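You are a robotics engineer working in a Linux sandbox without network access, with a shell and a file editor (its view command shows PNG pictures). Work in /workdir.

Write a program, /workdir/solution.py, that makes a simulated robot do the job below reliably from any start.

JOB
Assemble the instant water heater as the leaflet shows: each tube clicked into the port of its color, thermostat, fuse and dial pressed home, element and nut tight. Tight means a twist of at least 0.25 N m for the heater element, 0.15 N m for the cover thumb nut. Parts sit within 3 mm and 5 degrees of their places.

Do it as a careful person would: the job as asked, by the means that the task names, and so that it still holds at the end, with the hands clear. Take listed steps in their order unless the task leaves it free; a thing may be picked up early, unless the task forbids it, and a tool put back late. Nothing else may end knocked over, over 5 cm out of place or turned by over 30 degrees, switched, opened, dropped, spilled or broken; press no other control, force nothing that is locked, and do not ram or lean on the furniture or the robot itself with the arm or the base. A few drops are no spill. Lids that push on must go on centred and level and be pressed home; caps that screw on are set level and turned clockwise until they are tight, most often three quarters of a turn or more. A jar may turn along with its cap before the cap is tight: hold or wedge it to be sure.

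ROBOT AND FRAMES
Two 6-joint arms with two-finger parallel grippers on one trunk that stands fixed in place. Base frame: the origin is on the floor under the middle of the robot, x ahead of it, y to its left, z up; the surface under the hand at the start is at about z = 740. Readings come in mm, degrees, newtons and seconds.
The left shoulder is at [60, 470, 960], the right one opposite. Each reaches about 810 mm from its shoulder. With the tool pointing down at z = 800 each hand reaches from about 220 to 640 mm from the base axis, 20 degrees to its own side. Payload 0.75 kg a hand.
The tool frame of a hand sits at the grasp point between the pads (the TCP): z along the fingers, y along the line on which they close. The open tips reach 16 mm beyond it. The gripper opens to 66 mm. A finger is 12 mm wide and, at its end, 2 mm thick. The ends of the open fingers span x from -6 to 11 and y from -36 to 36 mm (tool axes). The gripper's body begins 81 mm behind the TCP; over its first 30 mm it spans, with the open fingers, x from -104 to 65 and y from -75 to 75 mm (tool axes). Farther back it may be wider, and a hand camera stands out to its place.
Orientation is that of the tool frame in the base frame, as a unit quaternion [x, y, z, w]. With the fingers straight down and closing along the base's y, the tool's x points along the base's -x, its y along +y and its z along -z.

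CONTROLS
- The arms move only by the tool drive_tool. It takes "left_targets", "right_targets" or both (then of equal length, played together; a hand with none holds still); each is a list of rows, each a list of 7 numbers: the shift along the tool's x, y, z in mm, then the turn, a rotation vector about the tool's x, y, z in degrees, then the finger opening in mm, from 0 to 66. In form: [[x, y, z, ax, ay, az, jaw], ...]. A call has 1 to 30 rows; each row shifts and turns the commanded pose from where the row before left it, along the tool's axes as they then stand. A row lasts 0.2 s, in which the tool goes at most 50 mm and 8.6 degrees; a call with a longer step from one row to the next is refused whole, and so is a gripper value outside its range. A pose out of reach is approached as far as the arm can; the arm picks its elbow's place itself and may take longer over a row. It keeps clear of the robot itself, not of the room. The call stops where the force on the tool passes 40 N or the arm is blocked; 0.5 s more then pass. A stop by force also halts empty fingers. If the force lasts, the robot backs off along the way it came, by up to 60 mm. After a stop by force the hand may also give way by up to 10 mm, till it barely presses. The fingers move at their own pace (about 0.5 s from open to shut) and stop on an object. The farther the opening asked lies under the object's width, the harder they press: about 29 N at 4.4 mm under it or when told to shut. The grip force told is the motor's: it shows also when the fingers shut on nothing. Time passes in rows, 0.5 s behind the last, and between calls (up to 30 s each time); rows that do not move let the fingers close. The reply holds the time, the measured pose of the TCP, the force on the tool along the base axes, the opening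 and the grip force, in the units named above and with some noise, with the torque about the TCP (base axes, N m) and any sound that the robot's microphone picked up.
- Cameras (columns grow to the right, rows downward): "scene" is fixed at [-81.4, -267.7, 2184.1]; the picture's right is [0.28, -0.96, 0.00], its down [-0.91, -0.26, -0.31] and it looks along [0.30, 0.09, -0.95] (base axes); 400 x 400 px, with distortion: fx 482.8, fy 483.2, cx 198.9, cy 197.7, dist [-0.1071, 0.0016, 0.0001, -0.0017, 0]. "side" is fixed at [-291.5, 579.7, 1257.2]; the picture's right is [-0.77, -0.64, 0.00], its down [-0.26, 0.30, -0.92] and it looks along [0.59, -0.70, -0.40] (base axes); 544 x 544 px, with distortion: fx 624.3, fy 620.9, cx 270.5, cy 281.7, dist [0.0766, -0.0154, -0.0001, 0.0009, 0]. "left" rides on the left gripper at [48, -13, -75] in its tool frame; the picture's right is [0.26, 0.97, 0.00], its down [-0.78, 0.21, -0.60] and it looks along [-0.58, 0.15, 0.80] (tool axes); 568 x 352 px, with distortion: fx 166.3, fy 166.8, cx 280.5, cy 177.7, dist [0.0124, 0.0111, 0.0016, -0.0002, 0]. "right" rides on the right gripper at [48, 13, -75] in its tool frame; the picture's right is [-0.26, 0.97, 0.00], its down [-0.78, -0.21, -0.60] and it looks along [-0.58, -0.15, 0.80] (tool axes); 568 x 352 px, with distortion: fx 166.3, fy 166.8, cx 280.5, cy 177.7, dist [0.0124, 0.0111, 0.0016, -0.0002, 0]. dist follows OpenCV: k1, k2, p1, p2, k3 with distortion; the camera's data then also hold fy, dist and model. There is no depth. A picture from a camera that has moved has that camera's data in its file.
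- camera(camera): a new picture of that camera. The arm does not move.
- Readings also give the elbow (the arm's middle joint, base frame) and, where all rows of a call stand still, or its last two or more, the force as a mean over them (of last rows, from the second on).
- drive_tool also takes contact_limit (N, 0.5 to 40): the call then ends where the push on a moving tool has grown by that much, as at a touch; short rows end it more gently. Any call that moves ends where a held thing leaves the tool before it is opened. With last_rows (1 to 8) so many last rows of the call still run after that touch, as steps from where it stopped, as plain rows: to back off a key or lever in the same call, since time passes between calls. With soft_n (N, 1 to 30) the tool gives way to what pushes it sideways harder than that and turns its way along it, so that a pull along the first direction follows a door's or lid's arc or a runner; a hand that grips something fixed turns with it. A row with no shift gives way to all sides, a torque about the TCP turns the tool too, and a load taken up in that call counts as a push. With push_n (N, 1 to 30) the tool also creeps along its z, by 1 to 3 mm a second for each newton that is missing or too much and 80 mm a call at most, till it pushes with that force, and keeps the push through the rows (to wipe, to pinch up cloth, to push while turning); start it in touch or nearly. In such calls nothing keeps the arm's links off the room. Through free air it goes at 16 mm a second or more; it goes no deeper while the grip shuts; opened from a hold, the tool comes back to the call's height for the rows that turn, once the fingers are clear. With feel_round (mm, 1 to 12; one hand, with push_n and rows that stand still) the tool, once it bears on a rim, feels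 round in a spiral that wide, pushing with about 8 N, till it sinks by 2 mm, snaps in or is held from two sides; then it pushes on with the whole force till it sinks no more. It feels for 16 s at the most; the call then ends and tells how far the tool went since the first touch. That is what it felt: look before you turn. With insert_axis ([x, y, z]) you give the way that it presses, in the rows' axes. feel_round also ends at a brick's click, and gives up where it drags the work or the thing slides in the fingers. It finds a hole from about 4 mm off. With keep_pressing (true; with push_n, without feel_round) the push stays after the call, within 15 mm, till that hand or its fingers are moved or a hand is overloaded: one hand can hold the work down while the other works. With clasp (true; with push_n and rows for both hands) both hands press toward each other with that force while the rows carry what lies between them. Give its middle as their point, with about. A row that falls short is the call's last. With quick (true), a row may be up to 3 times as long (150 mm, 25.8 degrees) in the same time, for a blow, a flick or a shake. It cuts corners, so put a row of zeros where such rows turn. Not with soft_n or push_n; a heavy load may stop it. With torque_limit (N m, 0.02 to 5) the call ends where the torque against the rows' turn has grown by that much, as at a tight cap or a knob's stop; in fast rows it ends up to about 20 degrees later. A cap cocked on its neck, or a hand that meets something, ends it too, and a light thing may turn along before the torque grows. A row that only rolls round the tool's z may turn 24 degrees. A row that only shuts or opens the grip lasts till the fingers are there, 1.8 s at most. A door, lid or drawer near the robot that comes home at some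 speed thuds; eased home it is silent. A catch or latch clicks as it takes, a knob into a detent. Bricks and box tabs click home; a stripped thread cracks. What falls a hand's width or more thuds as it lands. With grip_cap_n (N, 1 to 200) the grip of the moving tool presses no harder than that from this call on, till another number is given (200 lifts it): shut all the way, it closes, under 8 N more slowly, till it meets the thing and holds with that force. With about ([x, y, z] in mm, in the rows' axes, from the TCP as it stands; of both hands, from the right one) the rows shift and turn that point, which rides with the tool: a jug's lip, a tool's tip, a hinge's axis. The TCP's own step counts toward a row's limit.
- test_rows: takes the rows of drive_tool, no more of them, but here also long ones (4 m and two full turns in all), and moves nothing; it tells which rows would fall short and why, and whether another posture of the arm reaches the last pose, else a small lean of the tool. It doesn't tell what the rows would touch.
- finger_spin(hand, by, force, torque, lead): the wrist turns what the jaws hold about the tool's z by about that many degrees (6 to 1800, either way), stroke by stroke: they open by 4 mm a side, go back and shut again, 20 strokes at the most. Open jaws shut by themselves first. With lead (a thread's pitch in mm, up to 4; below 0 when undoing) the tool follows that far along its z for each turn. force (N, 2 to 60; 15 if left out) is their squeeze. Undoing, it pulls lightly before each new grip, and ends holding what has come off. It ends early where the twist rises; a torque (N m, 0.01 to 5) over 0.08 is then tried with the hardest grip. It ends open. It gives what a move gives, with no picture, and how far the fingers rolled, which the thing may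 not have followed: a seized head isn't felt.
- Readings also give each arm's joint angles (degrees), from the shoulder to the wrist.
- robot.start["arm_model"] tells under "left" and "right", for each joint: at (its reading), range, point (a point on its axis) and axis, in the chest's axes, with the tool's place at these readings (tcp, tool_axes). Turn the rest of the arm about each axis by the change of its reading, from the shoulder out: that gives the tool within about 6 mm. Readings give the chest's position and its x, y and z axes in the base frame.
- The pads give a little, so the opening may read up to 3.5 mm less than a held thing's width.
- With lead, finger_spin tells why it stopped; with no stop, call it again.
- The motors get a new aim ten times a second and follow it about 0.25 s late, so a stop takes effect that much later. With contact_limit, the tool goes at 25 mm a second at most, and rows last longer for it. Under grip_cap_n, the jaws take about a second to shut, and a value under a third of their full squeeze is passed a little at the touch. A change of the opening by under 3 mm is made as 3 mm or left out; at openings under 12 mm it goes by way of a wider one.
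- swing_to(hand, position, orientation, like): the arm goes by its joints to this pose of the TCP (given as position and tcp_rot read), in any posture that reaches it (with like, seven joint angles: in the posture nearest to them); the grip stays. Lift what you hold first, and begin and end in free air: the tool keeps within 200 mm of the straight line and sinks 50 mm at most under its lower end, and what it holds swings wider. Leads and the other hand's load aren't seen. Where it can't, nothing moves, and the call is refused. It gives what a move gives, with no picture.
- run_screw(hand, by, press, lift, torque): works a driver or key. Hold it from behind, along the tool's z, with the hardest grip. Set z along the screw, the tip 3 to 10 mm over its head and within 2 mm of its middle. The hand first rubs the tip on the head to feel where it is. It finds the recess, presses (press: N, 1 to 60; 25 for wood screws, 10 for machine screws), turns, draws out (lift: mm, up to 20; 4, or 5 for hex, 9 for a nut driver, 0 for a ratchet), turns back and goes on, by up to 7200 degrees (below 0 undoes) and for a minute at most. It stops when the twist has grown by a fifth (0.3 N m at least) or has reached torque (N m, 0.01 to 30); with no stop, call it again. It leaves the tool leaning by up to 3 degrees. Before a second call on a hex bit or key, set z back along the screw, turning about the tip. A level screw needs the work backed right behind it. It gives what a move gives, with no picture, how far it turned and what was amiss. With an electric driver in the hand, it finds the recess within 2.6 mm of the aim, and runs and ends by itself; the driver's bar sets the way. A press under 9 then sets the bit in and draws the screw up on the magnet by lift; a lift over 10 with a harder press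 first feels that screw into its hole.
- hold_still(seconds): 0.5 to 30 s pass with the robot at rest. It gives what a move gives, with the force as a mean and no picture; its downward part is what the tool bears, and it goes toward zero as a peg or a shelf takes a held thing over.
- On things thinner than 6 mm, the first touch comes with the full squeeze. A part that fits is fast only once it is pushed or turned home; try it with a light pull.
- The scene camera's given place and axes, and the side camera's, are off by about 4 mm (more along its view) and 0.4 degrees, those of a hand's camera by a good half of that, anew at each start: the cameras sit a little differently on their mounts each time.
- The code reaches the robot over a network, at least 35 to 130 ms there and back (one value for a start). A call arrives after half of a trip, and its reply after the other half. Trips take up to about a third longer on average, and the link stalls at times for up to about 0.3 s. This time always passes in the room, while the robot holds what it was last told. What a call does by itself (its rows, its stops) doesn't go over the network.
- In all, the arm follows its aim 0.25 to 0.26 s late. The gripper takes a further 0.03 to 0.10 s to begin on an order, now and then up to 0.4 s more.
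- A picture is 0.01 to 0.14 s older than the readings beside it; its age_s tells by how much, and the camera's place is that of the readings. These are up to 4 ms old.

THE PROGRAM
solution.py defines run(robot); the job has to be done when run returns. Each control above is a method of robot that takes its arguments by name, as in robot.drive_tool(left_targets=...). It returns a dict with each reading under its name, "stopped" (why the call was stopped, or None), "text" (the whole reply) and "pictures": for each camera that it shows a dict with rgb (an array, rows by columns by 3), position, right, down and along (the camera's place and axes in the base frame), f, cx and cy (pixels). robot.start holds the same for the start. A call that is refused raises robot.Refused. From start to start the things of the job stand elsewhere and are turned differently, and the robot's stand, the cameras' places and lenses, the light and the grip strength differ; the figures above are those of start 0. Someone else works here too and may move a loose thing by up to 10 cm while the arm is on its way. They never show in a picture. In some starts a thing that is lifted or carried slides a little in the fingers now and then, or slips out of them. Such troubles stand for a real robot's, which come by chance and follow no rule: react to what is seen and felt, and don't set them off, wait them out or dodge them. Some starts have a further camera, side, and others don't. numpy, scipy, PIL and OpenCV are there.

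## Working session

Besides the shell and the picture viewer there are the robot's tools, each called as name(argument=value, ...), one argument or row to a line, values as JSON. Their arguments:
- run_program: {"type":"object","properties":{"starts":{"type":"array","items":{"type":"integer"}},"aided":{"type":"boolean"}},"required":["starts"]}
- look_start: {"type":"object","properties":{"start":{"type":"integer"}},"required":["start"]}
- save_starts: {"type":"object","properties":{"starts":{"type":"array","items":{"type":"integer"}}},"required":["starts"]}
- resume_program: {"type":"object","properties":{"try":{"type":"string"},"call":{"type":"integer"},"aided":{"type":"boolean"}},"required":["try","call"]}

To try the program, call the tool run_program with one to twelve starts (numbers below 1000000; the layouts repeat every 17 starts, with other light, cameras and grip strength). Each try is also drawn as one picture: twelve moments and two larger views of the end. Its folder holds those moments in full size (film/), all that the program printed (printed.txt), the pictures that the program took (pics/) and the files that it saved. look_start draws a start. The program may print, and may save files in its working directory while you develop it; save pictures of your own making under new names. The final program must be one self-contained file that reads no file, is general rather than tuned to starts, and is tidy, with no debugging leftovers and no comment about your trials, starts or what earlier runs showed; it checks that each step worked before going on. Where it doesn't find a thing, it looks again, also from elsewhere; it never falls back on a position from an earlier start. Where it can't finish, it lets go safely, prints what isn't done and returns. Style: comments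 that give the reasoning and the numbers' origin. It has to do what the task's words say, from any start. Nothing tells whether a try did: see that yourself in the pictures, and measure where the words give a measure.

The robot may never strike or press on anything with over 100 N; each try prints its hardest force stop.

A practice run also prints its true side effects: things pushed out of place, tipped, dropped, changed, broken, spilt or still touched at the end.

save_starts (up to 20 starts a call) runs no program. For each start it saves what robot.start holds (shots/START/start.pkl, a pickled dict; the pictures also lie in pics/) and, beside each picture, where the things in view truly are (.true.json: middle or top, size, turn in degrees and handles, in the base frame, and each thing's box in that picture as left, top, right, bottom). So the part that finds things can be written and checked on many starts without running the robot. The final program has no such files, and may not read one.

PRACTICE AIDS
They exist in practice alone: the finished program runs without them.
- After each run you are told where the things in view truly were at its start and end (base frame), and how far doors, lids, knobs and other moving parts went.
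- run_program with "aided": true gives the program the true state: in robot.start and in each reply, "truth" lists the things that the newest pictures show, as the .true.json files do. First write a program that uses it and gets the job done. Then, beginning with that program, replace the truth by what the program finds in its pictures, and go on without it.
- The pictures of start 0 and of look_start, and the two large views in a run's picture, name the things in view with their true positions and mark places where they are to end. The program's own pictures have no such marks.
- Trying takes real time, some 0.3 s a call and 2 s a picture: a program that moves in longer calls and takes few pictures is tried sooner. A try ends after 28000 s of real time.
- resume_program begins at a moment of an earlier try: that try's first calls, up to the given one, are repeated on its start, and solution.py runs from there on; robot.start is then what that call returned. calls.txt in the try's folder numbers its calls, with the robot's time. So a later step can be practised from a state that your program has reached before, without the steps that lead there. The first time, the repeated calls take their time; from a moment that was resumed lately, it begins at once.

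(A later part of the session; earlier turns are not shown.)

run_program(
  starts=[47,48,50,51,53,58,59,60,69,71,72,73],
)

```text
start 47: the program ran to its end; ended at 2069 s after 1230 calls; force stops 1, the hardest at 40 N; side effects: none; picture: runs/039_start47/film.png
truly, at the start (base frame, mm): instant heater case middle [359.0, -79.0, 839.0], turned -97.0 degrees; heater gasket middle [333.0, 235.0, 748.0], turned -84.0 degrees; port collet middle [422.0, -287.0, 751.0], turned -89.0 degrees; port collet middle [423.0, -357.0, 751.0], turned -89.0 degrees; port collet middle [424.0, -427.0, 751.0], turned -89.0 degrees; wiring cover middle [529.0, 187.0, 768.0], turned -84.0 degrees; heater element middle [353.0, 97.0, 790.0], turned -84.0 degrees; thermostat middle [345.0, 166.0, 766.0], turned -84.0 degrees; thermal fuse middle [407.0, 244.0, 752.0], turned -84.0 degrees; cover thumb nut middle [342.0, -308.0, 750.0], turned -89.0 degrees; thermostat dial middle [344.0, -408.0, 751.0], turned -89.0 degrees; blue inlet tube middle [522.0, -285.0, 794.0], turned -89.0 degrees; white vent tube middle [523.0, -355.0, 794.0], turned -89.0 degrees; red outlet tube middle [524.0, -425.0, 794.0], turned -89.0 degrees; heater tray middle [445.0, 177.0, 778.0], turned -84.0 degrees; tube tray middle [443.0, -356.0, 757.0], turned -89.0 degrees
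truly, at the end (base frame, mm): instant heater case middle [358.0, -77.0, 839.0], turned -98.0 degrees; heater gasket middle [344.0, -27.0, 883.0], turned -128.0 degrees; port collet middle [405.0, -84.0, 892.0], turned 50.0 degrees; port collet middle [398.0, -138.0, 892.0], turned -147.0 degrees; port collet middle [412.0, -29.0, 892.0], turned 42.0 degrees; wiring cover middle [338.0, -74.0, 903.0], turned -98.0 degrees; heater element middle [344.0, -28.0, 861.0], turned -111.0 degrees; thermostat middle [346.0, -128.0, 902.0], turned -97.0 degrees; thermal fuse middle [308.0, -123.0, 887.0], turned 149.0 degrees; cover thumb nut middle [337.0, -80.0, 934.0], turned -93.0 degrees; thermostat dial middle [346.0, -128.0, 922.0], turned -41.0 degrees; blue inlet tube middle [412.0, -29.0, 929.0], turned -50.0 degrees; white vent tube middle [405.0, -84.0, 929.0], turned -50.0 degrees; red outlet tube middle [398.0, -138.0, 929.0], turned -63.0 degrees; tube tray middle [444.0, -356.0, 757.0], turned -89.0 degrees; heater tray middle [445.0, 177.0, 778.0], turned -84.0 degrees
Trouble: the thermostat does not go into its seat.

start 48: the program ran to its end; ended at 2071 s after 1204 calls; force stops 2, the hardest at 40 N; side effects: none; picture: runs/039_start48/film.png
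truly, at the start (base frame, mm): instant heater case middle [421.0, -114.0, 839.0], turned -105.0 degrees; heater gasket middle [306.0, 233.0, 748.0], turned -90.0 degrees; port collet middle [412.0, -371.0, 751.0], turned -90.0 degrees; port collet middle [412.0, -441.0, 751.0], turned -90.0 degrees; port collet middle [412.0, -511.0, 751.0], turned -90.0 degrees; wiring cover middle [498.0, 148.0, 768.0], turned -80.0 degrees; heater element middle [312.0, 93.0, 790.0], turned -90.0 degrees; thermostat middle [311.0, 163.0, 766.0], turned -90.0 degrees; thermal fuse middle [381.0, 234.0, 752.0], turned -90.0 degrees; cover thumb nut middle [332.0, -391.0, 750.0], turned -90.0 degrees; thermostat dial middle [332.0, -491.0, 751.0], turned -90.0 degrees; blue inlet tube middle [512.0, -371.0, 794.0], turned -90.0 degrees; white vent tube middle [512.0, -441.0, 794.0], turned -90.0 degrees; red outlet tube middle [512.0, -511.0, 794.0], turned -90.0 degrees; tube tray middle [432.0, -441.0, 757.0], turned -90.0 degrees; heater tray middle [411.0, 164.0, 778.0], turned -90.0 degrees
truly, at the end (base frame, mm): instant heater case middle [420.0, -112.0, 839.0], turned -105.0 degrees; heater gasket middle [413.0, -62.0, 883.0], turned 150.0 degrees; port collet middle [452.0, -178.0, 892.0], turned -144.0 degrees; port collet middle [480.0, -72.0, 892.0], turned -65.0 degrees; port collet middle [466.0, -125.0, 892.0], turned 35.0 degrees; wiring cover middle [401.0, -107.0, 903.0], turned -105.0 degrees; heater element middle [413.0, -62.0, 861.0], turned -104.0 degrees; thermostat middle [402.0, -162.0, 902.0], turned -105.0 degrees; thermal fuse middle [365.0, -151.0, 887.0], turned 153.0 degrees; cover thumb nut middle [399.0, -113.0, 934.0], turned -71.0 degrees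; thermostat dial middle [402.0, -162.0, 922.0], turned -31.0 degrees; blue inlet tube middle [480.0, -71.0, 929.0], turned -42.0 degrees; white vent tube middle [466.0, -125.0, 929.0], turned -44.0 degrees; red outlet tube middle [452.0, -178.0, 929.0], turned -45.0 degrees; tube tray middle [433.0, -441.0, 757.0], turned -90.0 degrees; heater tray middle [411.0, 163.0, 778.0], turned -89.0 degrees
Trouble: the fuse is not where it was seen.

start 50: the program ran to its end; ended at 1928 s after 1127 calls; force stops 2, the hardest at 40 N; side effects: none; picture: runs/039_start50/film.png
truly, at the start (base frame, mm): instant heater case middle [375.0, -88.0, 839.0], turned -79.0 degrees; heater gasket middle [308.0, 237.0, 748.0], turned -89.0 degrees; port collet middle [405.0, -353.0, 751.0], turned -87.0 degrees; port collet middle [408.0, -423.0, 751.0], turned -87.0 degrees; port collet middle [411.0, -493.0, 751.0], turned -87.0 degrees; wiring cover middle [499.0, 169.0, 768.0], turned -89.0 degrees; heater element middle [315.0, 97.0, 790.0], turned -89.0 degrees; thermostat middle [314.0, 167.0, 766.0], turned -89.0 degrees; thermal fuse middle [383.0, 238.0, 752.0], turned -89.0 degrees; cover thumb nut middle [326.0, -377.0, 750.0], turned -87.0 degrees; thermostat dial middle [330.0, -476.0, 751.0], turned -87.0 degrees; blue inlet tube middle [504.0, -348.0, 794.0], turned -87.0 degrees; white vent tube middle [508.0, -418.0, 794.0], turned -87.0 degrees; red outlet tube middle [511.0, -488.0, 794.0], turned -87.0 degrees; heater tray middle [414.0, 168.0, 778.0], turned -89.0 degrees; tube tray middle [428.0, -422.0, 757.0], turned -87.0 degrees
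truly, at the end (base frame, mm): instant heater case middle [374.0, -87.0, 839.0], turned -79.0 degrees; heater gasket middle [345.0, -46.0, 883.0], turned 160.0 degrees; port collet middle [421.0, -78.0, 892.0], turned -135.0 degrees; port collet middle [410.0, -24.0, 892.0], turned 43.0 degrees; wiring cover middle [354.0, -92.0, 903.0], turned -76.0 degrees; heater element middle [345.0, -45.0, 861.0], turned -96.0 degrees; thermostat middle [379.0, -139.0, 902.0], turned -79.0 degrees; thermal fuse middle [342.0, -147.0, 887.0], turned 163.0 degrees; cover thumb nut middle [355.0, -97.0, 934.0], turned -62.0 degrees; thermostat dial middle [379.0, -139.0, 922.0], turned -4.0 degrees; blue inlet tube middle [410.0, -24.0, 929.0], turned -46.0 degrees; white vent tube middle [421.0, -78.0, 929.0], turned -60.0 degrees; red outlet tube middle [432.0, -132.0, 929.0], turned -41.0 degrees; tube tray middle [428.0, -422.0, 757.0], turned -87.0 degrees; heater tray middle [414.0, 168.0, 778.0], turned -89.0 degrees

start 51: the program ran to its end; ended at 1993 s after 1163 calls; force stops 2, the hardest at 40 N; side effects: none; picture: runs/039_start51/film.png
truly, at the start (base frame, mm): instant heater case middle [368.0, -94.0, 839.0], turned 16.0 degrees; heater gasket middle [275.0, 240.0, 748.0], turned -79.0 degrees; port collet middle [355.0, -264.0, 751.0], turned -90.0 degrees; port collet middle [355.0, -334.0, 751.0], turned -90.0 degrees; port collet middle [355.0, -404.0, 751.0], turned -90.0 degrees; wiring cover middle [475.0, 209.0, 768.0], turned -79.0 degrees; heater element middle [307.0, 103.0, 790.0], turned -79.0 degrees; thermostat middle [294.0, 172.0, 766.0], turned -79.0 degrees; thermal fuse middle [348.0, 255.0, 752.0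], turned -79.0 degrees; cover thumb nut middle [275.0, -284.0, 750.0], turned -90.0 degrees; thermostat dial middle [275.0, -384.0, 751.0], turned -90.0 degrees; blue inlet tube middle [455.0, -264.0, 794.0], turned -90.0 degrees; white vent tube middle [455.0, -334.0, 794.0], turned -90.0 degrees; red outlet tube middle [456.0, -404.0, 794.0], turned -90.0 degrees; tube tray middle [375.0, -334.0, 757.0], turned -90.0 degrees; heater tray middle [392.0, 192.0, 778.0], turned -79.0 degrees
truly, at the end (base frame, mm): instant heater case middle [368.0, -95.0, 839.0], turned 15.0 degrees; heater gasket middle [328.0, -127.0, 883.0], turned 72.0 degrees; port collet middle [356.0, -48.0, 892.0], turned 48.0 degrees; port collet middle [303.0, -63.0, 892.0], turned -112.0 degrees; port collet middle [409.0, -34.0, 892.0], turned -117.0 degrees; wiring cover middle [374.0, -114.0, 903.0], turned 15.0 degrees; heater element middle [328.0, -126.0, 861.0], turned -110.0 degrees; thermostat middle [420.0, -86.0, 902.0], turned -165.0 degrees; thermal fuse middle [430.0, -123.0, 887.0], turned 102.0 degrees; cover thumb nut middle [379.0, -112.0, 934.0], turned -69.0 degrees; thermostat dial middle [420.0, -86.0, 922.0], turned -62.0 degrees; blue inlet tube middle [303.0, -62.0, 929.0], turned -61.0 degrees; white vent tube middle [356.0, -48.0, 929.0], turned -58.0 degrees; red outlet tube middle [409.0, -34.0, 929.0], turned -58.0 degrees; tube tray middle [375.0, -334.0, 757.0], turned -90.0 degrees; heater tray middle [391.0, 191.0, 778.0], turned -78.0 degrees
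Trouble: the cover is not where it was seen.
Trouble: stopped in row 11 (right hand): the held thing left the tool; the commanded pose is now the measured one.
Trouble: stopped in row 3 (right hand): the force on the tool passed its limit at 40 N (the readings are from after the stop); the commanded pose is now the measured one.

start 53: the program ran to its end; ended at 1312 s after 628 calls; force stops 0; side effects: inst gasket is still touched; inst cover is still touched; picture: runs/039_start53/film.png
truly, at the start (base frame, mm): instant heater case middle [415.0, -111.0, 839.0], turned 23.0 degrees; heater gasket middle [368.0, 210.0, 748.0], turned -85.0 degrees; port collet middle [413.0, -337.0, 751.0], turned -93.0 degrees; port collet middle [410.0, -407.0, 751.0], turned -93.0 degrees; port collet middle [407.0, -477.0, 751.0], turned -93.0 degrees; wiring cover middle [563.0, 157.0, 768.0], turned -85.0 degrees; heater element middle [385.0, 71.0, 790.0], turned -85.0 degrees; thermostat middle [379.0, 140.0, 766.0], turned -85.0 degrees; thermal fuse middle [443.0, 216.0, 752.0], turned -85.0 degrees; cover thumb nut middle [332.0, -353.0, 750.0], turned -93.0 degrees; thermostat dial middle [328.0, -453.0, 751.0], turned -93.0 degrees; blue inlet tube middle [513.0, -341.0, 794.0], turned -93.0 degrees; white vent tube middle [510.0, -411.0, 794.0], turned -93.0 degrees; red outlet tube middle [507.0, -481.0, 794.0], turned -93.0 degrees; tube tray middle [430.0, -408.0, 757.0], turned -93.0 degrees; heater tray middle [479.0, 149.0, 778.0], turned -85.0 degrees
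truly, at the end (base frame, mm): instant heater case middle [415.0, -111.0, 839.0], turned 23.0 degrees; heater gasket middle [96.0, -3.0, 837.0], turned -122.0 degrees; port collet middle [413.0, -337.0, 751.0], turned -93.0 degrees; port collet middle [410.0, -407.0, 751.0], turned -93.0 degrees; port collet middle [407.0, -477.0, 751.0], turned -93.0 degrees; wiring cover middle [137.0, 114.0, 857.0], turned -90.0 degrees; heater element middle [385.0, 71.0, 790.0], turned -85.0 degrees; thermostat middle [379.0, 140.0, 766.0], turned -85.0 degrees; thermal fuse middle [443.0, 216.0, 752.0], turned -85.0 degrees; cover thumb nut middle [332.0, -353.0, 750.0], turned -93.0 degrees; thermostat dial middle [328.0, -453.0, 751.0], turned -93.0 degrees; blue inlet tube middle [513.0, -341.0, 794.0], turned -93.0 degrees; white vent tube middle [510.0, -411.0, 794.0], turned -93.0 degrees; red outlet tube middle [507.0, -481.0, 794.0], turned -93.0 degrees; tube tray middle [430.0, -408.0, 757.0], turned -93.0 degrees; heater tray middle [479.0, 149.0, 778.0], turned -85.0 degrees
Trouble: the gasket is not where it was seen.
Trouble: the gasket cannot be found.
Trouble: the gasket cannot be found.
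Trouble: the gasket cannot be found.
Trouble: the gasket cannot be found.
Trouble: the gasket cannot be found.
Trouble: the gasket cannot be found.
Trouble: the gasket cannot be found.
Trouble: the gasket cannot be found.
Trouble: the gasket cannot be found.
Not done: gasket, element, thermostat, fuse, collet for the red port, collet for the white port, collet for the blue port, cover, thumb nut, dial, red tube, white tube, blue tube

start 58: the program ran to its end; ended at 1746 s after 1009 calls; force stops 2, the hardest at 40 N; side effects: none; picture: runs/039_start58/film.png
truly, at the start (base frame, mm): instant heater case middle [453.0, -33.0, 839.0], turned -17.0 degrees; heater gasket middle [326.0, 286.0, 748.0], turned -89.0 degrees; port collet middle [408.0, -298.0, 751.0], turned -85.0 degrees; port collet middle [415.0, -368.0, 751.0], turned -85.0 degrees; port collet middle [421.0, -438.0, 751.0], turned -85.0 degrees; wiring cover middle [517.0, 219.0, 768.0], turned -89.0 degrees; heater element middle [332.0, 146.0, 790.0], turned -89.0 degrees; thermostat middle [332.0, 216.0, 766.0], turned -89.0 degrees; thermal fuse middle [401.0, 287.0, 752.0], turned -89.0 degrees; cover thumb nut middle [330.0, -326.0, 750.0], turned -85.0 degrees; thermostat dial middle [340.0, -425.0, 751.0], turned -85.0 degrees; blue inlet tube middle [508.0, -289.0, 794.0], turned -85.0 degrees; white vent tube middle [514.0, -359.0, 794.0], turned -85.0 degrees; red outlet tube middle [521.0, -428.0, 794.0], turned -85.0 degrees; heater tray middle [432.0, 218.0, 778.0], turned -89.0 degrees; tube tray middle [435.0, -366.0, 757.0], turned -85.0 degrees
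truly, at the end (base frame, mm): instant heater case middle [453.0, -33.0, 839.0], turned -17.0 degrees; heater gasket middle [402.0, -38.0, 883.0], turned 148.0 degrees; port collet middle [467.0, 13.0, 892.0], turned 21.0 degrees; port collet middle [519.0, -3.0, 892.0], turned -51.0 degrees; port collet middle [415.0, 29.0, 892.0], turned 127.0 degrees; wiring cover middle [377.0, -48.0, 903.0], turned 24.0 degrees; heater element middle [402.0, -38.0, 861.0], turned -124.0 degrees; thermostat middle [501.0, -53.0, 902.0], turned 163.0 degrees; thermal fuse middle [490.0, -89.0, 887.0], turned -133.0 degrees; cover thumb nut middle [330.0, -326.0, 750.0], turned -85.0 degrees; thermostat dial middle [339.0, -425.0, 751.0], turned -85.0 degrees; blue inlet tube middle [508.0, -290.0, 794.0], turned -85.0 degrees; white vent tube middle [514.0, -359.0, 794.0], turned -85.0 degrees; red outlet tube middle [521.0, -429.0, 794.0], turned -85.0 degrees; tube tray middle [435.0, -366.0, 757.0], turned -85.0 degrees; heater tray middle [431.0, 218.0, 778.0], turned -89.0 degrees
Trouble: stopped in row 23 (left hand): the arm was blocked; the commanded pose is now the measured one.
Trouble: the cover is not where it was seen.
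Trouble: stopped in row 17 (right hand): the held thing left the tool; the commanded pose is now the measured one.
Trouble: the cover is not where it was seen.
Trouble: the cover is not where it was seen.
Trouble: the cover is not where it was seen.
Trouble: the fingers shut to 10 mm on the cover.
Trouble: the cover is not where it was seen.
Trouble: the cover is not where it was seen.
Trouble: the cover is not where it was seen.
Trouble: the cover is not where it was seen.
Trouble: the cover is not where it was seen.
Not done: cover, thumb nut, dial, red tube, white tube, blue tube

start 59: the program ran to its end; ended at 1849 s after 1083 calls; force stops 1, the hardest at 40 N; side effects: none; picture: runs/039_start59/film.png
truly, at the start (base frame, mm): instant heater case middle [363.0, -63.0, 839.0], turned -165.0 degrees; heater gasket middle [302.0, 263.0, 748.0], turned -89.0 degrees; port collet middle [365.0, -251.0, 751.0], turned -99.0 degrees; port collet middle [355.0, -320.0, 751.0], turned -99.0 degrees; port collet middle [344.0, -389.0, 751.0], turned -99.0 degrees; wiring cover middle [493.0, 197.0, 768.0], turned -89.0 degrees; heater element middle [309.0, 124.0, 790.0], turned -89.0 degrees; thermostat middle [308.0, 194.0, 766.0], turned -89.0 degrees; thermal fuse middle [377.0, 265.0, 752.0], turned -89.0 degrees; cover thumb nut middle [283.0, -258.0, 750.0], turned -99.0 degrees; thermostat dial middle [268.0, -357.0, 751.0], turned -99.0 degrees; blue inlet tube middle [464.0, -266.0, 794.0], turned -99.0 degrees; white vent tube middle [453.0, -335.0, 794.0], turned -99.0 degrees; red outlet tube middle [443.0, -404.0, 794.0], turned -99.0 degrees; tube tray middle [374.0, -323.0, 757.0], turned -99.0 degrees; heater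 tray middle [408.0, 195.0, 778.0], turned -89.0 degrees
truly, at the end (base frame, mm): instant heater case middle [365.0, -61.0, 839.0], turned -165.0 degrees; heater gasket middle [405.0, -30.0, 883.0], turned -116.0 degrees; port collet middle [324.0, -121.0, 892.0], turned -82.0 degrees; port collet middle [430.0, -93.0, 892.0], turned -151.0 degrees; port collet middle [377.0, -107.0, 892.0], turned -151.0 degrees; wiring cover middle [359.0, -41.0, 903.0], turned -165.0 degrees; heater element middle [405.0, -29.0, 861.0], turned -135.0 degrees; thermostat middle [313.0, -69.0, 902.0], turned -163.0 degrees; thermal fuse middle [303.0, -32.0, 887.0], turned -105.0 degrees; cover thumb nut middle [354.0, -43.0, 934.0], turned -62.0 degrees; thermostat dial middle [313.0, -69.0, 922.0], turned 138.0 degrees; blue inlet tube middle [430.0, -93.0, 929.0], turned -81.0 degrees; white vent tube middle [377.0, -107.0, 929.0], turned -70.0 degrees; red outlet tube middle [323.0, -121.0, 929.0], turned -55.0 degrees; tube tray middle [375.0, -323.0, 757.0], turned -99.0 degrees; heater tray middle [408.0, 195.0, 778.0], turned -89.0 degrees

start 60: the program ran to its end; ended at 2052 s after 1162 calls; force stops 3, the hardest at 40 N; side effects: none; picture: runs/039_start60/film.png
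truly, at the start (base frame, mm): instant heater case middle [435.0, -135.0, 839.0], turned -29.0 degrees; heater gasket middle [358.0, 210.0, 748.0], turned -88.0 degrees; port collet middle [401.0, -363.0, 751.0], turned -91.0 degrees; port collet middle [399.0, -433.0, 751.0], turned -91.0 degrees; port collet middle [397.0, -503.0, 751.0], turned -91.0 degrees; wiring cover middle [550.0, 145.0, 768.0], turned -88.0 degrees; heater element middle [367.0, 70.0, 790.0], turned -88.0 degrees; thermostat middle [365.0, 140.0, 766.0], turned -88.0 degrees; thermal fuse middle [433.0, 212.0, 752.0], turned -88.0 degrees; cover thumb nut middle [320.0, -381.0, 750.0], turned -91.0 degrees; thermostat dial middle [318.0, -481.0, 751.0], turned -91.0 degrees; blue inlet tube middle [501.0, -365.0, 794.0], turned -91.0 degrees; white vent tube middle [499.0, -435.0, 794.0], turned -91.0 degrees; red outlet tube middle [497.0, -505.0, 794.0], turned -91.0 degrees; heater tray middle [465.0, 143.0, 778.0], turned -88.0 degrees; tube tray middle [419.0, -433.0, 757.0], turned -91.0 degrees
truly, at the end (base frame, mm): instant heater case middle [435.0, -136.0, 839.0], turned -29.0 degrees; heater gasket middle [384.0, -131.0, 883.0], turned 152.0 degrees; port collet middle [506.0, -121.0, 892.0], turned -121.0 degrees; port collet middle [410.0, -67.0, 892.0], turned -155.0 degrees; port collet middle [458.0, -94.0, 892.0], turned 21.0 degrees; wiring cover middle [426.0, -153.0, 903.0], turned -28.0 degrees; heater element middle [384.0, -130.0, 861.0], turned -122.0 degrees; thermostat middle [478.0, -165.0, 902.0], turned 151.0 degrees; thermal fuse middle [459.0, -198.0, 887.0], turned -127.0 degrees; cover thumb nut middle [430.0, -156.0, 934.0], turned -89.0 degrees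; thermostat dial middle [478.0, -165.0, 922.0], turned -62.0 degrees; blue inlet tube middle [410.0, -67.0, 929.0], turned -56.0 degrees; white vent tube middle [458.0, -94.0, 929.0], turned -54.0 degrees; red outlet tube middle [506.0, -120.0, 929.0], turned -47.0 degrees; tube tray middle [418.0, -433.0, 757.0], turned -91.0 degrees; heater tray middle [465.0, 142.0, 778.0], turned -88.0 degrees

start 69: the program ran to its end; ended at 1871 s after 1071 calls; force stops 1, the hardest at 40 N; side effects: none; picture: runs/039_start69/film.png
truly, at the start (base frame, mm): instant heater case middle [384.0, -59.0, 839.0], turned -64.0 degrees; heater gasket middle [292.0, 272.0, 748.0], turned -89.0 degrees; port collet middle [366.0, -287.0, 751.0], turned -98.0 degrees; port collet middle [356.0, -357.0, 751.0], turned -98.0 degrees; port collet middle [346.0, -426.0, 751.0], turned -98.0 degrees; wiring cover middle [482.0, 204.0, 768.0], turned -89.0 degrees; heater element middle [298.0, 132.0, 790.0], turned -89.0 degrees; thermostat middle [297.0, 202.0, 766.0], turned -89.0 degrees; thermal fuse middle [367.0, 272.0, 752.0], turned -89.0 degrees; cover thumb nut middle [284.0, -296.0, 750.0], turned -98.0 degrees; thermostat dial middle [270.0, -395.0, 751.0], turned -98.0 degrees; blue inlet tube middle [465.0, -302.0, 794.0], turned -98.0 degrees; white vent tube middle [455.0, -371.0, 794.0], turned -98.0 degrees; red outlet tube middle [445.0, -440.0, 794.0], turned -98.0 degrees; heater tray middle [397.0, 203.0, 778.0], turned -89.0 degrees; tube tray middle [376.0, -360.0, 757.0], turned -98.0 degrees
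truly, at the end (base frame, mm): instant heater case middle [383.0, -60.0, 839.0], turned -64.0 degrees; heater gasket middle [345.0, -27.0, 883.0], turned -168.0 degrees; port collet middle [402.0, 11.0, 892.0], turned -77.0 degrees; port collet middle [426.0, -39.0, 892.0], turned -140.0 degrees; port collet middle [450.0, -88.0, 892.0], turned -149.0 degrees; wiring cover middle [364.0, -69.0, 903.0], turned -61.0 degrees; heater element middle [344.0, -26.0, 861.0], turned -98.0 degrees; thermostat middle [402.0, -109.0, 901.0], turned -64.0 degrees; thermal fuse middle [367.0, -125.0, 887.0], turned 178.0 degrees; cover thumb nut middle [368.0, -74.0, 934.0], turned -116.0 degrees; thermostat dial middle [402.0, -109.0, 922.0], turned -106.0 degrees; blue inlet tube middle [402.0, 11.0, 929.0], turned -60.0 degrees; white vent tube middle [426.0, -38.0, 929.0], turned -73.0 degrees; red outlet tube middle [450.0, -88.0, 929.0], turned -60.0 degrees; tube tray middle [375.0, -360.0, 757.0], turned -98.0 degrees; heater tray middle [397.0, 203.0, 778.0], turned -89.0 degrees

start 71: the program ran to its end; ended at 2164 s after 1308 calls; force stops 1, the hardest at 40 N; side effects: none; picture: runs/039_start71/film.png
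truly, at the start (base frame, mm): instant heater case middle [459.0, -69.0, 839.0], turned -121.0 degrees; heater gasket middle [321.0, 271.0, 748.0], turned -93.0 degrees; port collet middle [404.0, -272.0, 751.0], turned -90.0 degrees; port collet middle [404.0, -342.0, 751.0], turned -90.0 degrees; port collet middle [404.0, -412.0, 751.0], turned -90.0 degrees; wiring cover middle [506.0, 190.0, 768.0], turned -93.0 degrees; heater element middle [318.0, 131.0, 790.0], turned -93.0 degrees; thermostat middle [322.0, 201.0, 766.0], turned -93.0 degrees; thermal fuse middle [396.0, 267.0, 752.0], turned -93.0 degrees; cover thumb nut middle [324.0, -292.0, 750.0], turned -90.0 degrees; thermostat dial middle [324.0, -392.0, 751.0], turned -90.0 degrees; blue inlet tube middle [504.0, -271.0, 794.0], turned -90.0 degrees; white vent tube middle [504.0, -341.0, 794.0], turned -90.0 degrees; red outlet tube middle [504.0, -411.0, 794.0], turned -90.0 degrees; heater tray middle [422.0, 195.0, 778.0], turned -93.0 degrees; tube tray middle [424.0, -342.0, 757.0], turned -90.0 degrees
truly, at the end (base frame, mm): instant heater case middle [458.0, -67.0, 839.0], turned -120.0 degrees; heater gasket middle [466.0, -16.0, 883.0], turned 91.0 degrees; port collet middle [500.0, -91.0, 892.0], turned -52.0 degrees; port collet middle [472.0, -138.0, 892.0], turned -122.0 degrees; port collet middle [527.0, -43.0, 892.0], turned 56.0 degrees; wiring cover middle [441.0, -57.0, 903.0], turned -121.0 degrees; heater element middle [465.0, -16.0, 861.0], turned -114.0 degrees; thermostat middle [428.0, -109.0, 902.0], turned -119.0 degrees; thermal fuse middle [395.0, -90.0, 887.0], turned 120.0 degrees; cover thumb nut middle [438.0, -62.0, 934.0], turned -86.0 degrees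; thermostat dial middle [428.0, -109.0, 922.0], turned -63.0 degrees; blue inlet tube middle [527.0, -43.0, 929.0], turned -58.0 degrees; white vent tube middle [500.0, -91.0, 929.0], turned -73.0 degrees; red outlet tube middle [472.0, -139.0, 929.0], turned -47.0 degrees; tube tray middle [425.0, -342.0, 757.0], turned -90.0 degrees; heater tray middle [421.0, 194.0, 778.0], turned -93.0 degrees

start 72: the program ran to its end; ended at 2146 s after 1233 calls; force stops 1, the hardest at 40 N; side effects: none; picture: runs/039_start72/film.png
truly, at the start (base frame, mm): instant heater case middle [435.0, -65.0, 839.0], turned -61.0 degrees; heater gasket middle [332.0, 266.0, 748.0], turned -83.0 degrees; port collet middle [401.0, -258.0, 751.0], turned -87.0 degrees; port collet middle [405.0, -328.0, 751.0], turned -87.0 degrees; port collet middle [409.0, -398.0, 751.0], turned -87.0 degrees; wiring cover middle [529.0, 219.0, 768.0], turned -83.0 degrees; heater element middle [353.0, 127.0, 790.0], turned -83.0 degrees; thermostat middle [345.0, 197.0, 766.0], turned -83.0 degrees; thermal fuse middle [407.0, 275.0, 752.0], turned -83.0 degrees; cover thumb nut middle [322.0, -282.0, 750.0], turned -87.0 degrees; thermostat dial middle [328.0, -382.0, 751.0], turned -87.0 degrees; blue inlet tube middle [501.0, -253.0, 794.0], turned -87.0 degrees; white vent tube middle [505.0, -323.0, 794.0], turned -87.0 degrees; red outlet tube middle [509.0, -392.0, 794.0], turned -87.0 degrees; tube tray middle [425.0, -327.0, 757.0], turned -87.0 degrees; heater tray middle [445.0, 209.0, 778.0], turned -83.0 degrees
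truly, at the end (base frame, mm): instant heater case middle [434.0, -65.0, 839.0], turned -61.0 degrees; heater gasket middle [393.0, -34.0, 883.0], turned -92.0 degrees; port collet middle [449.0, 7.0, 892.0], turned 98.0 degrees; port collet middle [475.0, -42.0, 892.0], turned -78.0 degrees; port collet middle [503.0, -89.0, 892.0], turned -55.0 degrees; wiring cover middle [417.0, -74.0, 903.0], turned -62.0 degrees; heater element middle [393.0, -34.0, 861.0], turned -95.0 degrees; thermostat middle [455.0, -113.0, 901.0], turned -61.0 degrees; thermal fuse middle [422.0, -131.0, 887.0], turned -176.0 degrees; cover thumb nut middle [419.0, -80.0, 934.0], turned -101.0 degrees; thermostat dial middle [455.0, -113.0, 922.0], turned -105.0 degrees; blue inlet tube middle [449.0, 7.0, 929.0], turned -62.0 degrees; white vent tube middle [476.0, -41.0, 929.0], turned -57.0 degrees; red outlet tube middle [503.0, -89.0, 929.0], turned -58.0 degrees; tube tray middle [425.0, -327.0, 757.0], turned -87.0 degrees; heater tray middle [445.0, 209.0, 778.0], turned -83.0 degrees
Trouble: the thermostat does not go into its seat.

start 73: the program ran to its end; ended at 1960 s after 1132 calls; force stops 2, the hardest at 40 N; side effects: none; picture: runs/039_start73/film.png
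truly, at the start (base frame, mm): instant heater case middle [460.0, -72.0, 839.0], turned -58.0 degrees; heater gasket middle [354.0, 288.0, 748.0], turned -96.0 degrees; port collet middle [396.0, -265.0, 751.0], turned -91.0 degrees; port collet middle [394.0, -335.0, 751.0], turned -91.0 degrees; port collet middle [393.0, -404.0, 751.0], turned -91.0 degrees; wiring cover middle [501.0, 168.0, 768.0], turned 11.0 degrees; heater element middle [344.0, 148.0, 790.0], turned -96.0 degrees; thermostat middle [351.0, 218.0, 766.0], turned -96.0 degrees; thermal fuse middle [428.0, 280.0, 752.0], turned -96.0 degrees; cover thumb nut middle [316.0, -283.0, 750.0], turned -91.0 degrees; thermostat dial middle [313.0, -382.0, 751.0], turned -91.0 degrees; blue inlet tube middle [496.0, -267.0, 794.0], turned -91.0 degrees; white vent tube middle [494.0, -337.0, 794.0], turned -91.0 degrees; red outlet tube middle [492.0, -407.0, 794.0], turned -91.0 degrees; heater tray middle [451.0, 207.0, 778.0], turned -96.0 degrees; tube tray middle [414.0, -335.0, 757.0], turned -91.0 degrees
truly, at the end (base frame, mm): instant heater case middle [459.0, -72.0, 839.0], turned -58.0 degrees; heater gasket middle [417.0, -42.0, 883.0], turned -138.0 degrees; port collet middle [528.0, -93.0, 892.0], turned -43.0 degrees; port collet middle [470.0, 0.0, 892.0], turned 46.0 degrees; port collet middle [499.0, -46.0, 892.0], turned -15.0 degrees; wiring cover middle [443.0, -83.0, 903.0], turned -58.0 degrees; heater element middle [417.0, -42.0, 861.0], turned -127.0 degrees; thermostat middle [482.0, -118.0, 902.0], turned -58.0 degrees; thermal fuse middle [450.0, -139.0, 887.0], turned 174.0 degrees; cover thumb nut middle [445.0, -87.0, 934.0], turned -86.0 degrees; thermostat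 dial middle [482.0, -118.0, 922.0], turned -107.0 degrees; blue inlet tube middle [470.0, 0.0, 929.0], turned -76.0 degrees; white vent tube middle [500.0, -46.0, 929.0], turned -56.0 degrees; red outlet tube middle [529.0, -93.0, 929.0], turned -62.0 degrees; tube tray middle [415.0, -335.0, 757.0], turned -91.0 degrees; heater tray middle [451.0, 207.0, 778.0], turned -96.0 degrees
```

```bash
cd /workdir; ls; ls runs | tail -30; cat runs/039_start53/printed.txt; cat runs/039_start58/printed.txt
```

```text
__pycache__
dev
old
pics
runs
shots
solution.py
src
start0
v
033_start35
033_start40
033_start41
033_start42
033_start43
033_start44
033_start45
033_start46
033_start52
033_start54
033_start55
033_start56
034_start46
034_start54
034_start55
036_start54
037_start54
038_start54
039_start47
039_start48
039_start50
039_start51
039_start53
039_start58
039_start59
039_start60
039_start69
039_start71
039_start72
039_start73
Trouble: the gasket is not where it was seen.
Trouble: the gasket cannot be found.
Trouble: the gasket cannot be found.
Trouble: the gasket cannot be found.
Trouble: the gasket cannot be found.
Trouble: the gasket cannot be found.
Trouble: the gasket cannot be found.
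Trouble: the gasket cannot be found.
Trouble: the gasket cannot be found.
Trouble: the gasket cannot be found.
Not done: gasket, element, thermostat, fuse, collet for the red port, collet for the white port, collet for the blue port, cover, thumb nut, dial, red tube, white tube, blue tube
Trouble: stopped in row 23 (left hand): the arm was blocked; the commanded pose is now the measured one.
Trouble: the cover is not where it was seen.
Trouble: stopped in row 17 (right hand): the held thing left the tool; the commanded pose is now the measured one.
Trouble: the cover is not where it was seen.
Trouble: the cover is not where it was seen.
Trouble: the cover is not where it was seen.
Trouble: the fingers shut to 10 mm on the cover.
Trouble: the cover is not where it was seen.
Trouble: the cover is not where it was seen.
Trouble: the cover is not where it was seen.
Trouble: the cover is not where it was seen.
Trouble: the cover is not where it was seen.
Not done: cover, thumb nut, dial, red tube, white tube, blue tube
```

```bash
cd /workdir; cat src/g_find.py
```

```text
# ---------------------------------------------------------------- finding things

# Spots that the hands look at from above, near enough that two views share every place the arms
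# reach: the table before the right arm, before the left arm and between them, then the stand.
SPOTS = [(330, -450), (480, -450), (480, -300), (330, -300), (330, 150), (480, 150), (480, 300), (330, 300),
         (330, 0), (480, 0), (480, -150), (330, -150), (330, -600), (170, -150), (170, 0), (170, 150)]
VIEW_HEIGHT, VIEW_REACH = 1000, 210
FARTHEST = 640                 # the arms reach no farther; the leaflet, with its drawings of the parts, stands beyond

# Views of the case for calibrating an arm: the tool's yaw and lean, and its place (outward,
# sideways, up) from the plate's middle, as seen from the shoulder. The left arm has to lean to get there.
SURVEY = {"right": [(0, 0, 10, 0, 130), (70, 0, 0, 20, 110), (-70, 0, 0, -20, 110),
                    (0, 30, 40, 0, 110), (0, 0, -100, 0, 100)],
          "left": [(0, 20, 0, 0, 140), (0, 35, 20, 0, 120), (50, 15, -20, 20, 120),
                   (-50, 15, -20, -20, 120), (0, 0, -150, 0, 100)]}

# Searches for the case (sigma, starts, spans): after someone has moved it by up to 10 cm,
# before an arm is calibrated, and while it is.
WIDELY = ((100, 100, 2, 1, 1, 12), grid(105, 15), (10, 8, 6, 4, 3, 2, 1.5))
ROUGHLY = ((20, 20, 10, 5, 5, 8), grid(36, 12), (10, 8, 6, 4, 3, 2, 1.5))
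NEARLY = ((10, 10, 5, 3, 3, 3), grid(6, 6), (6, 4, 3, 2, 1.5))

# A sighting's score is the share of its edges that show, times how well its colours do. Over two
# views, parts score 0.45 or more but for glare or shade; print and shadows seldom reach 0.35.
SURE, FAIR = 0.45, 0.36

Sighting = collections.namedtuple("Sighting", "score place")


class Finder(Handler):
    """Finds the case and the parts with the hands' cameras."""

    def look_from(self, arm, tool):
        if not self.holds(arm):
            arm.jaw = OPEN
        self.travel(arm, arm.joints_for(tool), stay_high=True)
        picture = arm.look()
        if not arm.fingers_seen:
            arm.find_fingers(picture)
        if self.holds(arm):
            picture.screens += placed(self.part.kind.shape.solids, picture.tool @ self.hold)
        return picture

    def arm_for(self, point):
        return self.right if point[1] < 75 else self.left

    def look_at(self, spot):
        """A picture with the fingers pointing at the spot, as nearly straight down as the arm
        allows; None if it can't be had."""
        arm = self.arm_for(spot)
        for lean in (0, 8, -8, 16, -16, 24, -24, 32, -32, 40):
            axes = tool_axes(heading(spot - arm.shoulder[:2]), lean)
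            tool = pose(axes, (*spot, TRAY) + axes[:, 2] * (VIEW_HEIGHT - TRAY) / axes[2, 2])
            if arm.reaches(tool, bend=24):
                picture = self.look_from(arm, tool)
                picture.spot, picture.reach = spot, VIEW_REACH
                return picture

    def spots_by(self, point):
        """Two spots just beyond a point: looking at them, the hand has it in view clear of the fingers."""
        outward = about_z(heading(point - self.arm_for(point).shoulder))
        return [(point + outward @ (45, side, 0))[:2] for side in (-45, 45)]

    def ground(self, part, points):
        """The points at the height that the part's foot would have there."""
        if part.kind is HOUSING:
            return np.c_[points, np.full(len(points), PLATE)]
        points = np.c_[points, np.where(points[:, 0] < STAND_FRONT, STAND_TOP, TRAY + part.kind.perch)].astype(float)
        cover = self.named("cover")
        for place, middle, half, top in ((self.case, 0, (86, 66), 0), (cover.place, -6, (81, 43), 35)):
            if place is not None:
                on_it = (np.abs(carry(inverse(place), points)[:, :2] - (middle, 0)) < half).all(1)
                points[on_it, 2] = place[2, 3] + top
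        return points

    def in_view(self, part, picture, feet):
        screens = [] if part.kind is HOUSING else placed(CASE_BULK[:1], shifted(self.case, z=-2))
        near = (np.abs(feet[:, :2] - picture.spot) < picture.reach).all(1) & (feet[:, 0] < FARTHEST)
        near[near] = picture.shows(feet[near] + [0, 0, part.kind.shape.patches[0][1][0, 2]], screens)
        return near

    def sightings(self, part, picture):
        """Where a picture may show the part: found by its colours, then measured by its edges."""
        kind, marks = part.kind, np.arange(-picture.reach, picture.reach, 2.5)
        feet = self.ground(part, np.stack(np.meshgrid(marks, marks), -1).reshape(-1, 2) + picture.spot)
        turns = np.arange(0, 360, 5) if kind.period == 360 else [0]
        found = []
        for place in colour_matches(kind.shape, part.colour, picture, feet[self.in_view(part, picture, feet)], turns):
            if kind.period == 360:
                # Large things show the error of the arm's model, which may not be calibrated yet.
                match = measure_widely(kind.shape, place, (8, 8, 6, 3, 3, 6), [picture], grid(5, 5),
                                       spans=(6, 4, 3, 2, 1.5))
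            else:
                starts = [(0, 0, 0, 0, 0, turn) for turn in range(0, kind.period or 1, 20)]
                sigma = (4, 4, 1 + kind.top / 20, 0, 0, 90)
                match = measure_widely(kind.shape, place, sigma, [picture], starts, spans=(3, 2, 1.5),
                                       screens=kind.holder(place))
            found.append(Sighting(match.support * colour_score(kind.shape, part.colour, picture, match.place),
                                  upright((*match.place[:2, 3], place[2, 3]), heading(match.place[:3, 0]))))
        return found

    def agreed(self, part, views):
        """The sightings that other views bear out. One view alone can take the top of a tall
        thing for a low thing behind it; from elsewhere that would lie in another place."""
        for sighting in itertools.chain(*views.values()):
            votes = {picture: max((other for other in found if apart(other.place, sighting.place) < 15),
                                  key=lambda other: other.score, default=Sighting(0, None))
                     for picture, found in views.items()}
            scores = sorted(vote.score for picture, vote in votes.items()
                            if vote.score or self.in_view(part, picture, sighting.place[None, :3, 3])[0])
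            if len(scores) > 1 and scores[-2]:
                nearest = min((picture for picture in votes if votes[picture].score > 0.8 * scores[-1]),
                              key=lambda picture: apart(picture.camera, sighting.place))
                # Glare or a finger may spoil a view, so the two best count the most.
                yield Sighting((np.sqrt(scores[-1] * scores[-2]) * 2 + np.mean(scores)) / 3, votes[nearest].place)

    def vacant(self, part, place):
        """Whether nothing that is known stands there: ports and collets look much like the nut."""
        return clearance(place[None, :3, 3] + [0, 0, part.kind.top - 4], self.obstacles(part))[0] > 3

    def allot(self, views, least):
        """Give each part the best sighting that scores `least`."""
        claims = [(sighting, part) for part in views for sighting in self.agreed(part, views[part])]
        for (score, place), part in sorted(claims, key=lambda claim: -claim[0].score):
            if score > least and part.place is None and self.vacant(part, place):
                part.place = place

    def find(self, parts, near=None):
        """Look from spot after spot, the nearest first, till all these parts are found."""
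        spots, followed = list(np.array(SPOTS, float)), []
        if near is not None:
            spots = self.spots_by(near) + sorted(spots, key=lambda spot: np.linalg.norm(spot - near[:2]))
        for part in parts:
            part.lose()
        views = {part: {} for part in parts}
        while spots and views:
            picture = self.look_at(spots.pop(0))
            for part in views if picture else ():
                views[part][picture] = self.sightings(part, picture)
            # With nothing to go by, nothing is settled before both trays have been seen.
            if near is None and len(spots) > len(SPOTS) - 8 and not followed:
                continue
            self.allot(views, SURE)
            views = {part: views[part] for part in views if part.place is None}
            hints = [sighting for part in views for sighting in itertools.chain(*views[part].values())
                     if sighting.score > FAIR and self.vacant(part, sighting.place)
                     and all(apart(sighting.place, place) > 20 for place in followed)]
            if hints and len(followed) < 4:
                followed.append(max(hints, key=lambda sighting: sighting.score).place)
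                spots[:0] = self.spots_by(followed[-1][:3, 3])
        self.allot(views, FAIR)

    def locate(self, part):
        if part.place is None:
            self.find([part], part.last_seen)
        if part.place is None:
            raise Trouble(f"the {part.name} cannot be found")
        return part.place

    def overviews(self):
        """Pictures of the whole table: the fixed camera's, then the hands' from spot after spot."""
        self.park(self.left)
        self.park(self.right)
        picture = Picture(self.robot.camera(camera="scene")["pictures"]["scene"])
        picture.spot, picture.reach = np.mean(SPOTS, 0), 500
        yield picture
        for spot in sorted(np.array(SPOTS, float), key=lambda spot: abs(spot[1] - picture.spot[1])):
            yield from filter(None, [self.look_at(spot)])

    def case_guesses(self):
        """Where the case may stand: by its edges near where it stood, else by its red and blue
        ports, which show only till the collets are in."""
        for view in SURVEY["right"] if self.case is not None else ():
            picture = self.view_case(self.right, self.case, *view)
            if picture:
                yield self.measure_case(picture, self.case, WIDELY).place
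        for overview in self.overviews():
            found = self.sightings(Part("case", HOUSING, (0, 0), 0, 0, 0), overview)
            score, place = max(found, key=lambda sighting: sighting.score, default=Sighting(0, None))
            if score > 0.25:
                yield place

    def find_case(self):
        """Find the case, and make sure of it from close by."""
        for guess in self.case_guesses():
            picture = self.view_case(self.right, upright(guess[:3, 3]), *SURVEY["right"][0])
            match = picture and self.measure_case(picture, guess, ROUGHLY)
            if match and match.support > 0.55:
                self.case_lost = False
                return self.move_case(upright((*match.place[:2, 3], PLATE), heading(match.place[:3, 0])))
        raise Trouble("the case cannot be found")

    def view_case(self, arm, case, yaw, lean, *offset):
        """A picture from one of the survey's poses, drawn in as far as the arm needs; None if it is out of reach."""
        outward = heading(case[:3, 3] - arm.shoulder)
        for back in range(0, 200, 5):
            tool = pose(tool_axes(outward + yaw, lean),
                        case[:3, 3] + about_z(outward) @ np.subtract(offset, (back, 0, 0)))
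            if arm.reaches(tool, bend=24):
                return self.look_from(arm, tool)

    def measure_case(self, picture, guess, search):
        """Measure the case together with the parts that are fitted to it."""
        (sigma, starts, spans), shape = search, Shape()
        shape.join(CASE)
        for part in self.parts:
            if part.fitted:
                shape.join(part.kind.shape, *part.seat[:3, 3])
        return measure_widely(shape, guess, sigma, [picture], starts, spans=spans)

    def survey(self, arm):
        """Calibrate an arm on the case. The right arm's measure of it is the one that counts."""
        sightings = []
        for view in SURVEY[arm.side]:
            picture = self.view_case(arm, self.case, *view)
            match = picture and self.measure_case(picture, self.case, NEARLY if sightings else ROUGHLY)
            if match and match.support > 0.5:
                sightings.append((picture, match.place))
                self.case = arm.calibrate(sightings, self.case, known=arm is self.left)
        if len(sightings) < 3 or not arm.fingers_seen:
            raise Trouble(f"the {arm.side} hand's camera could not be calibrated")
```

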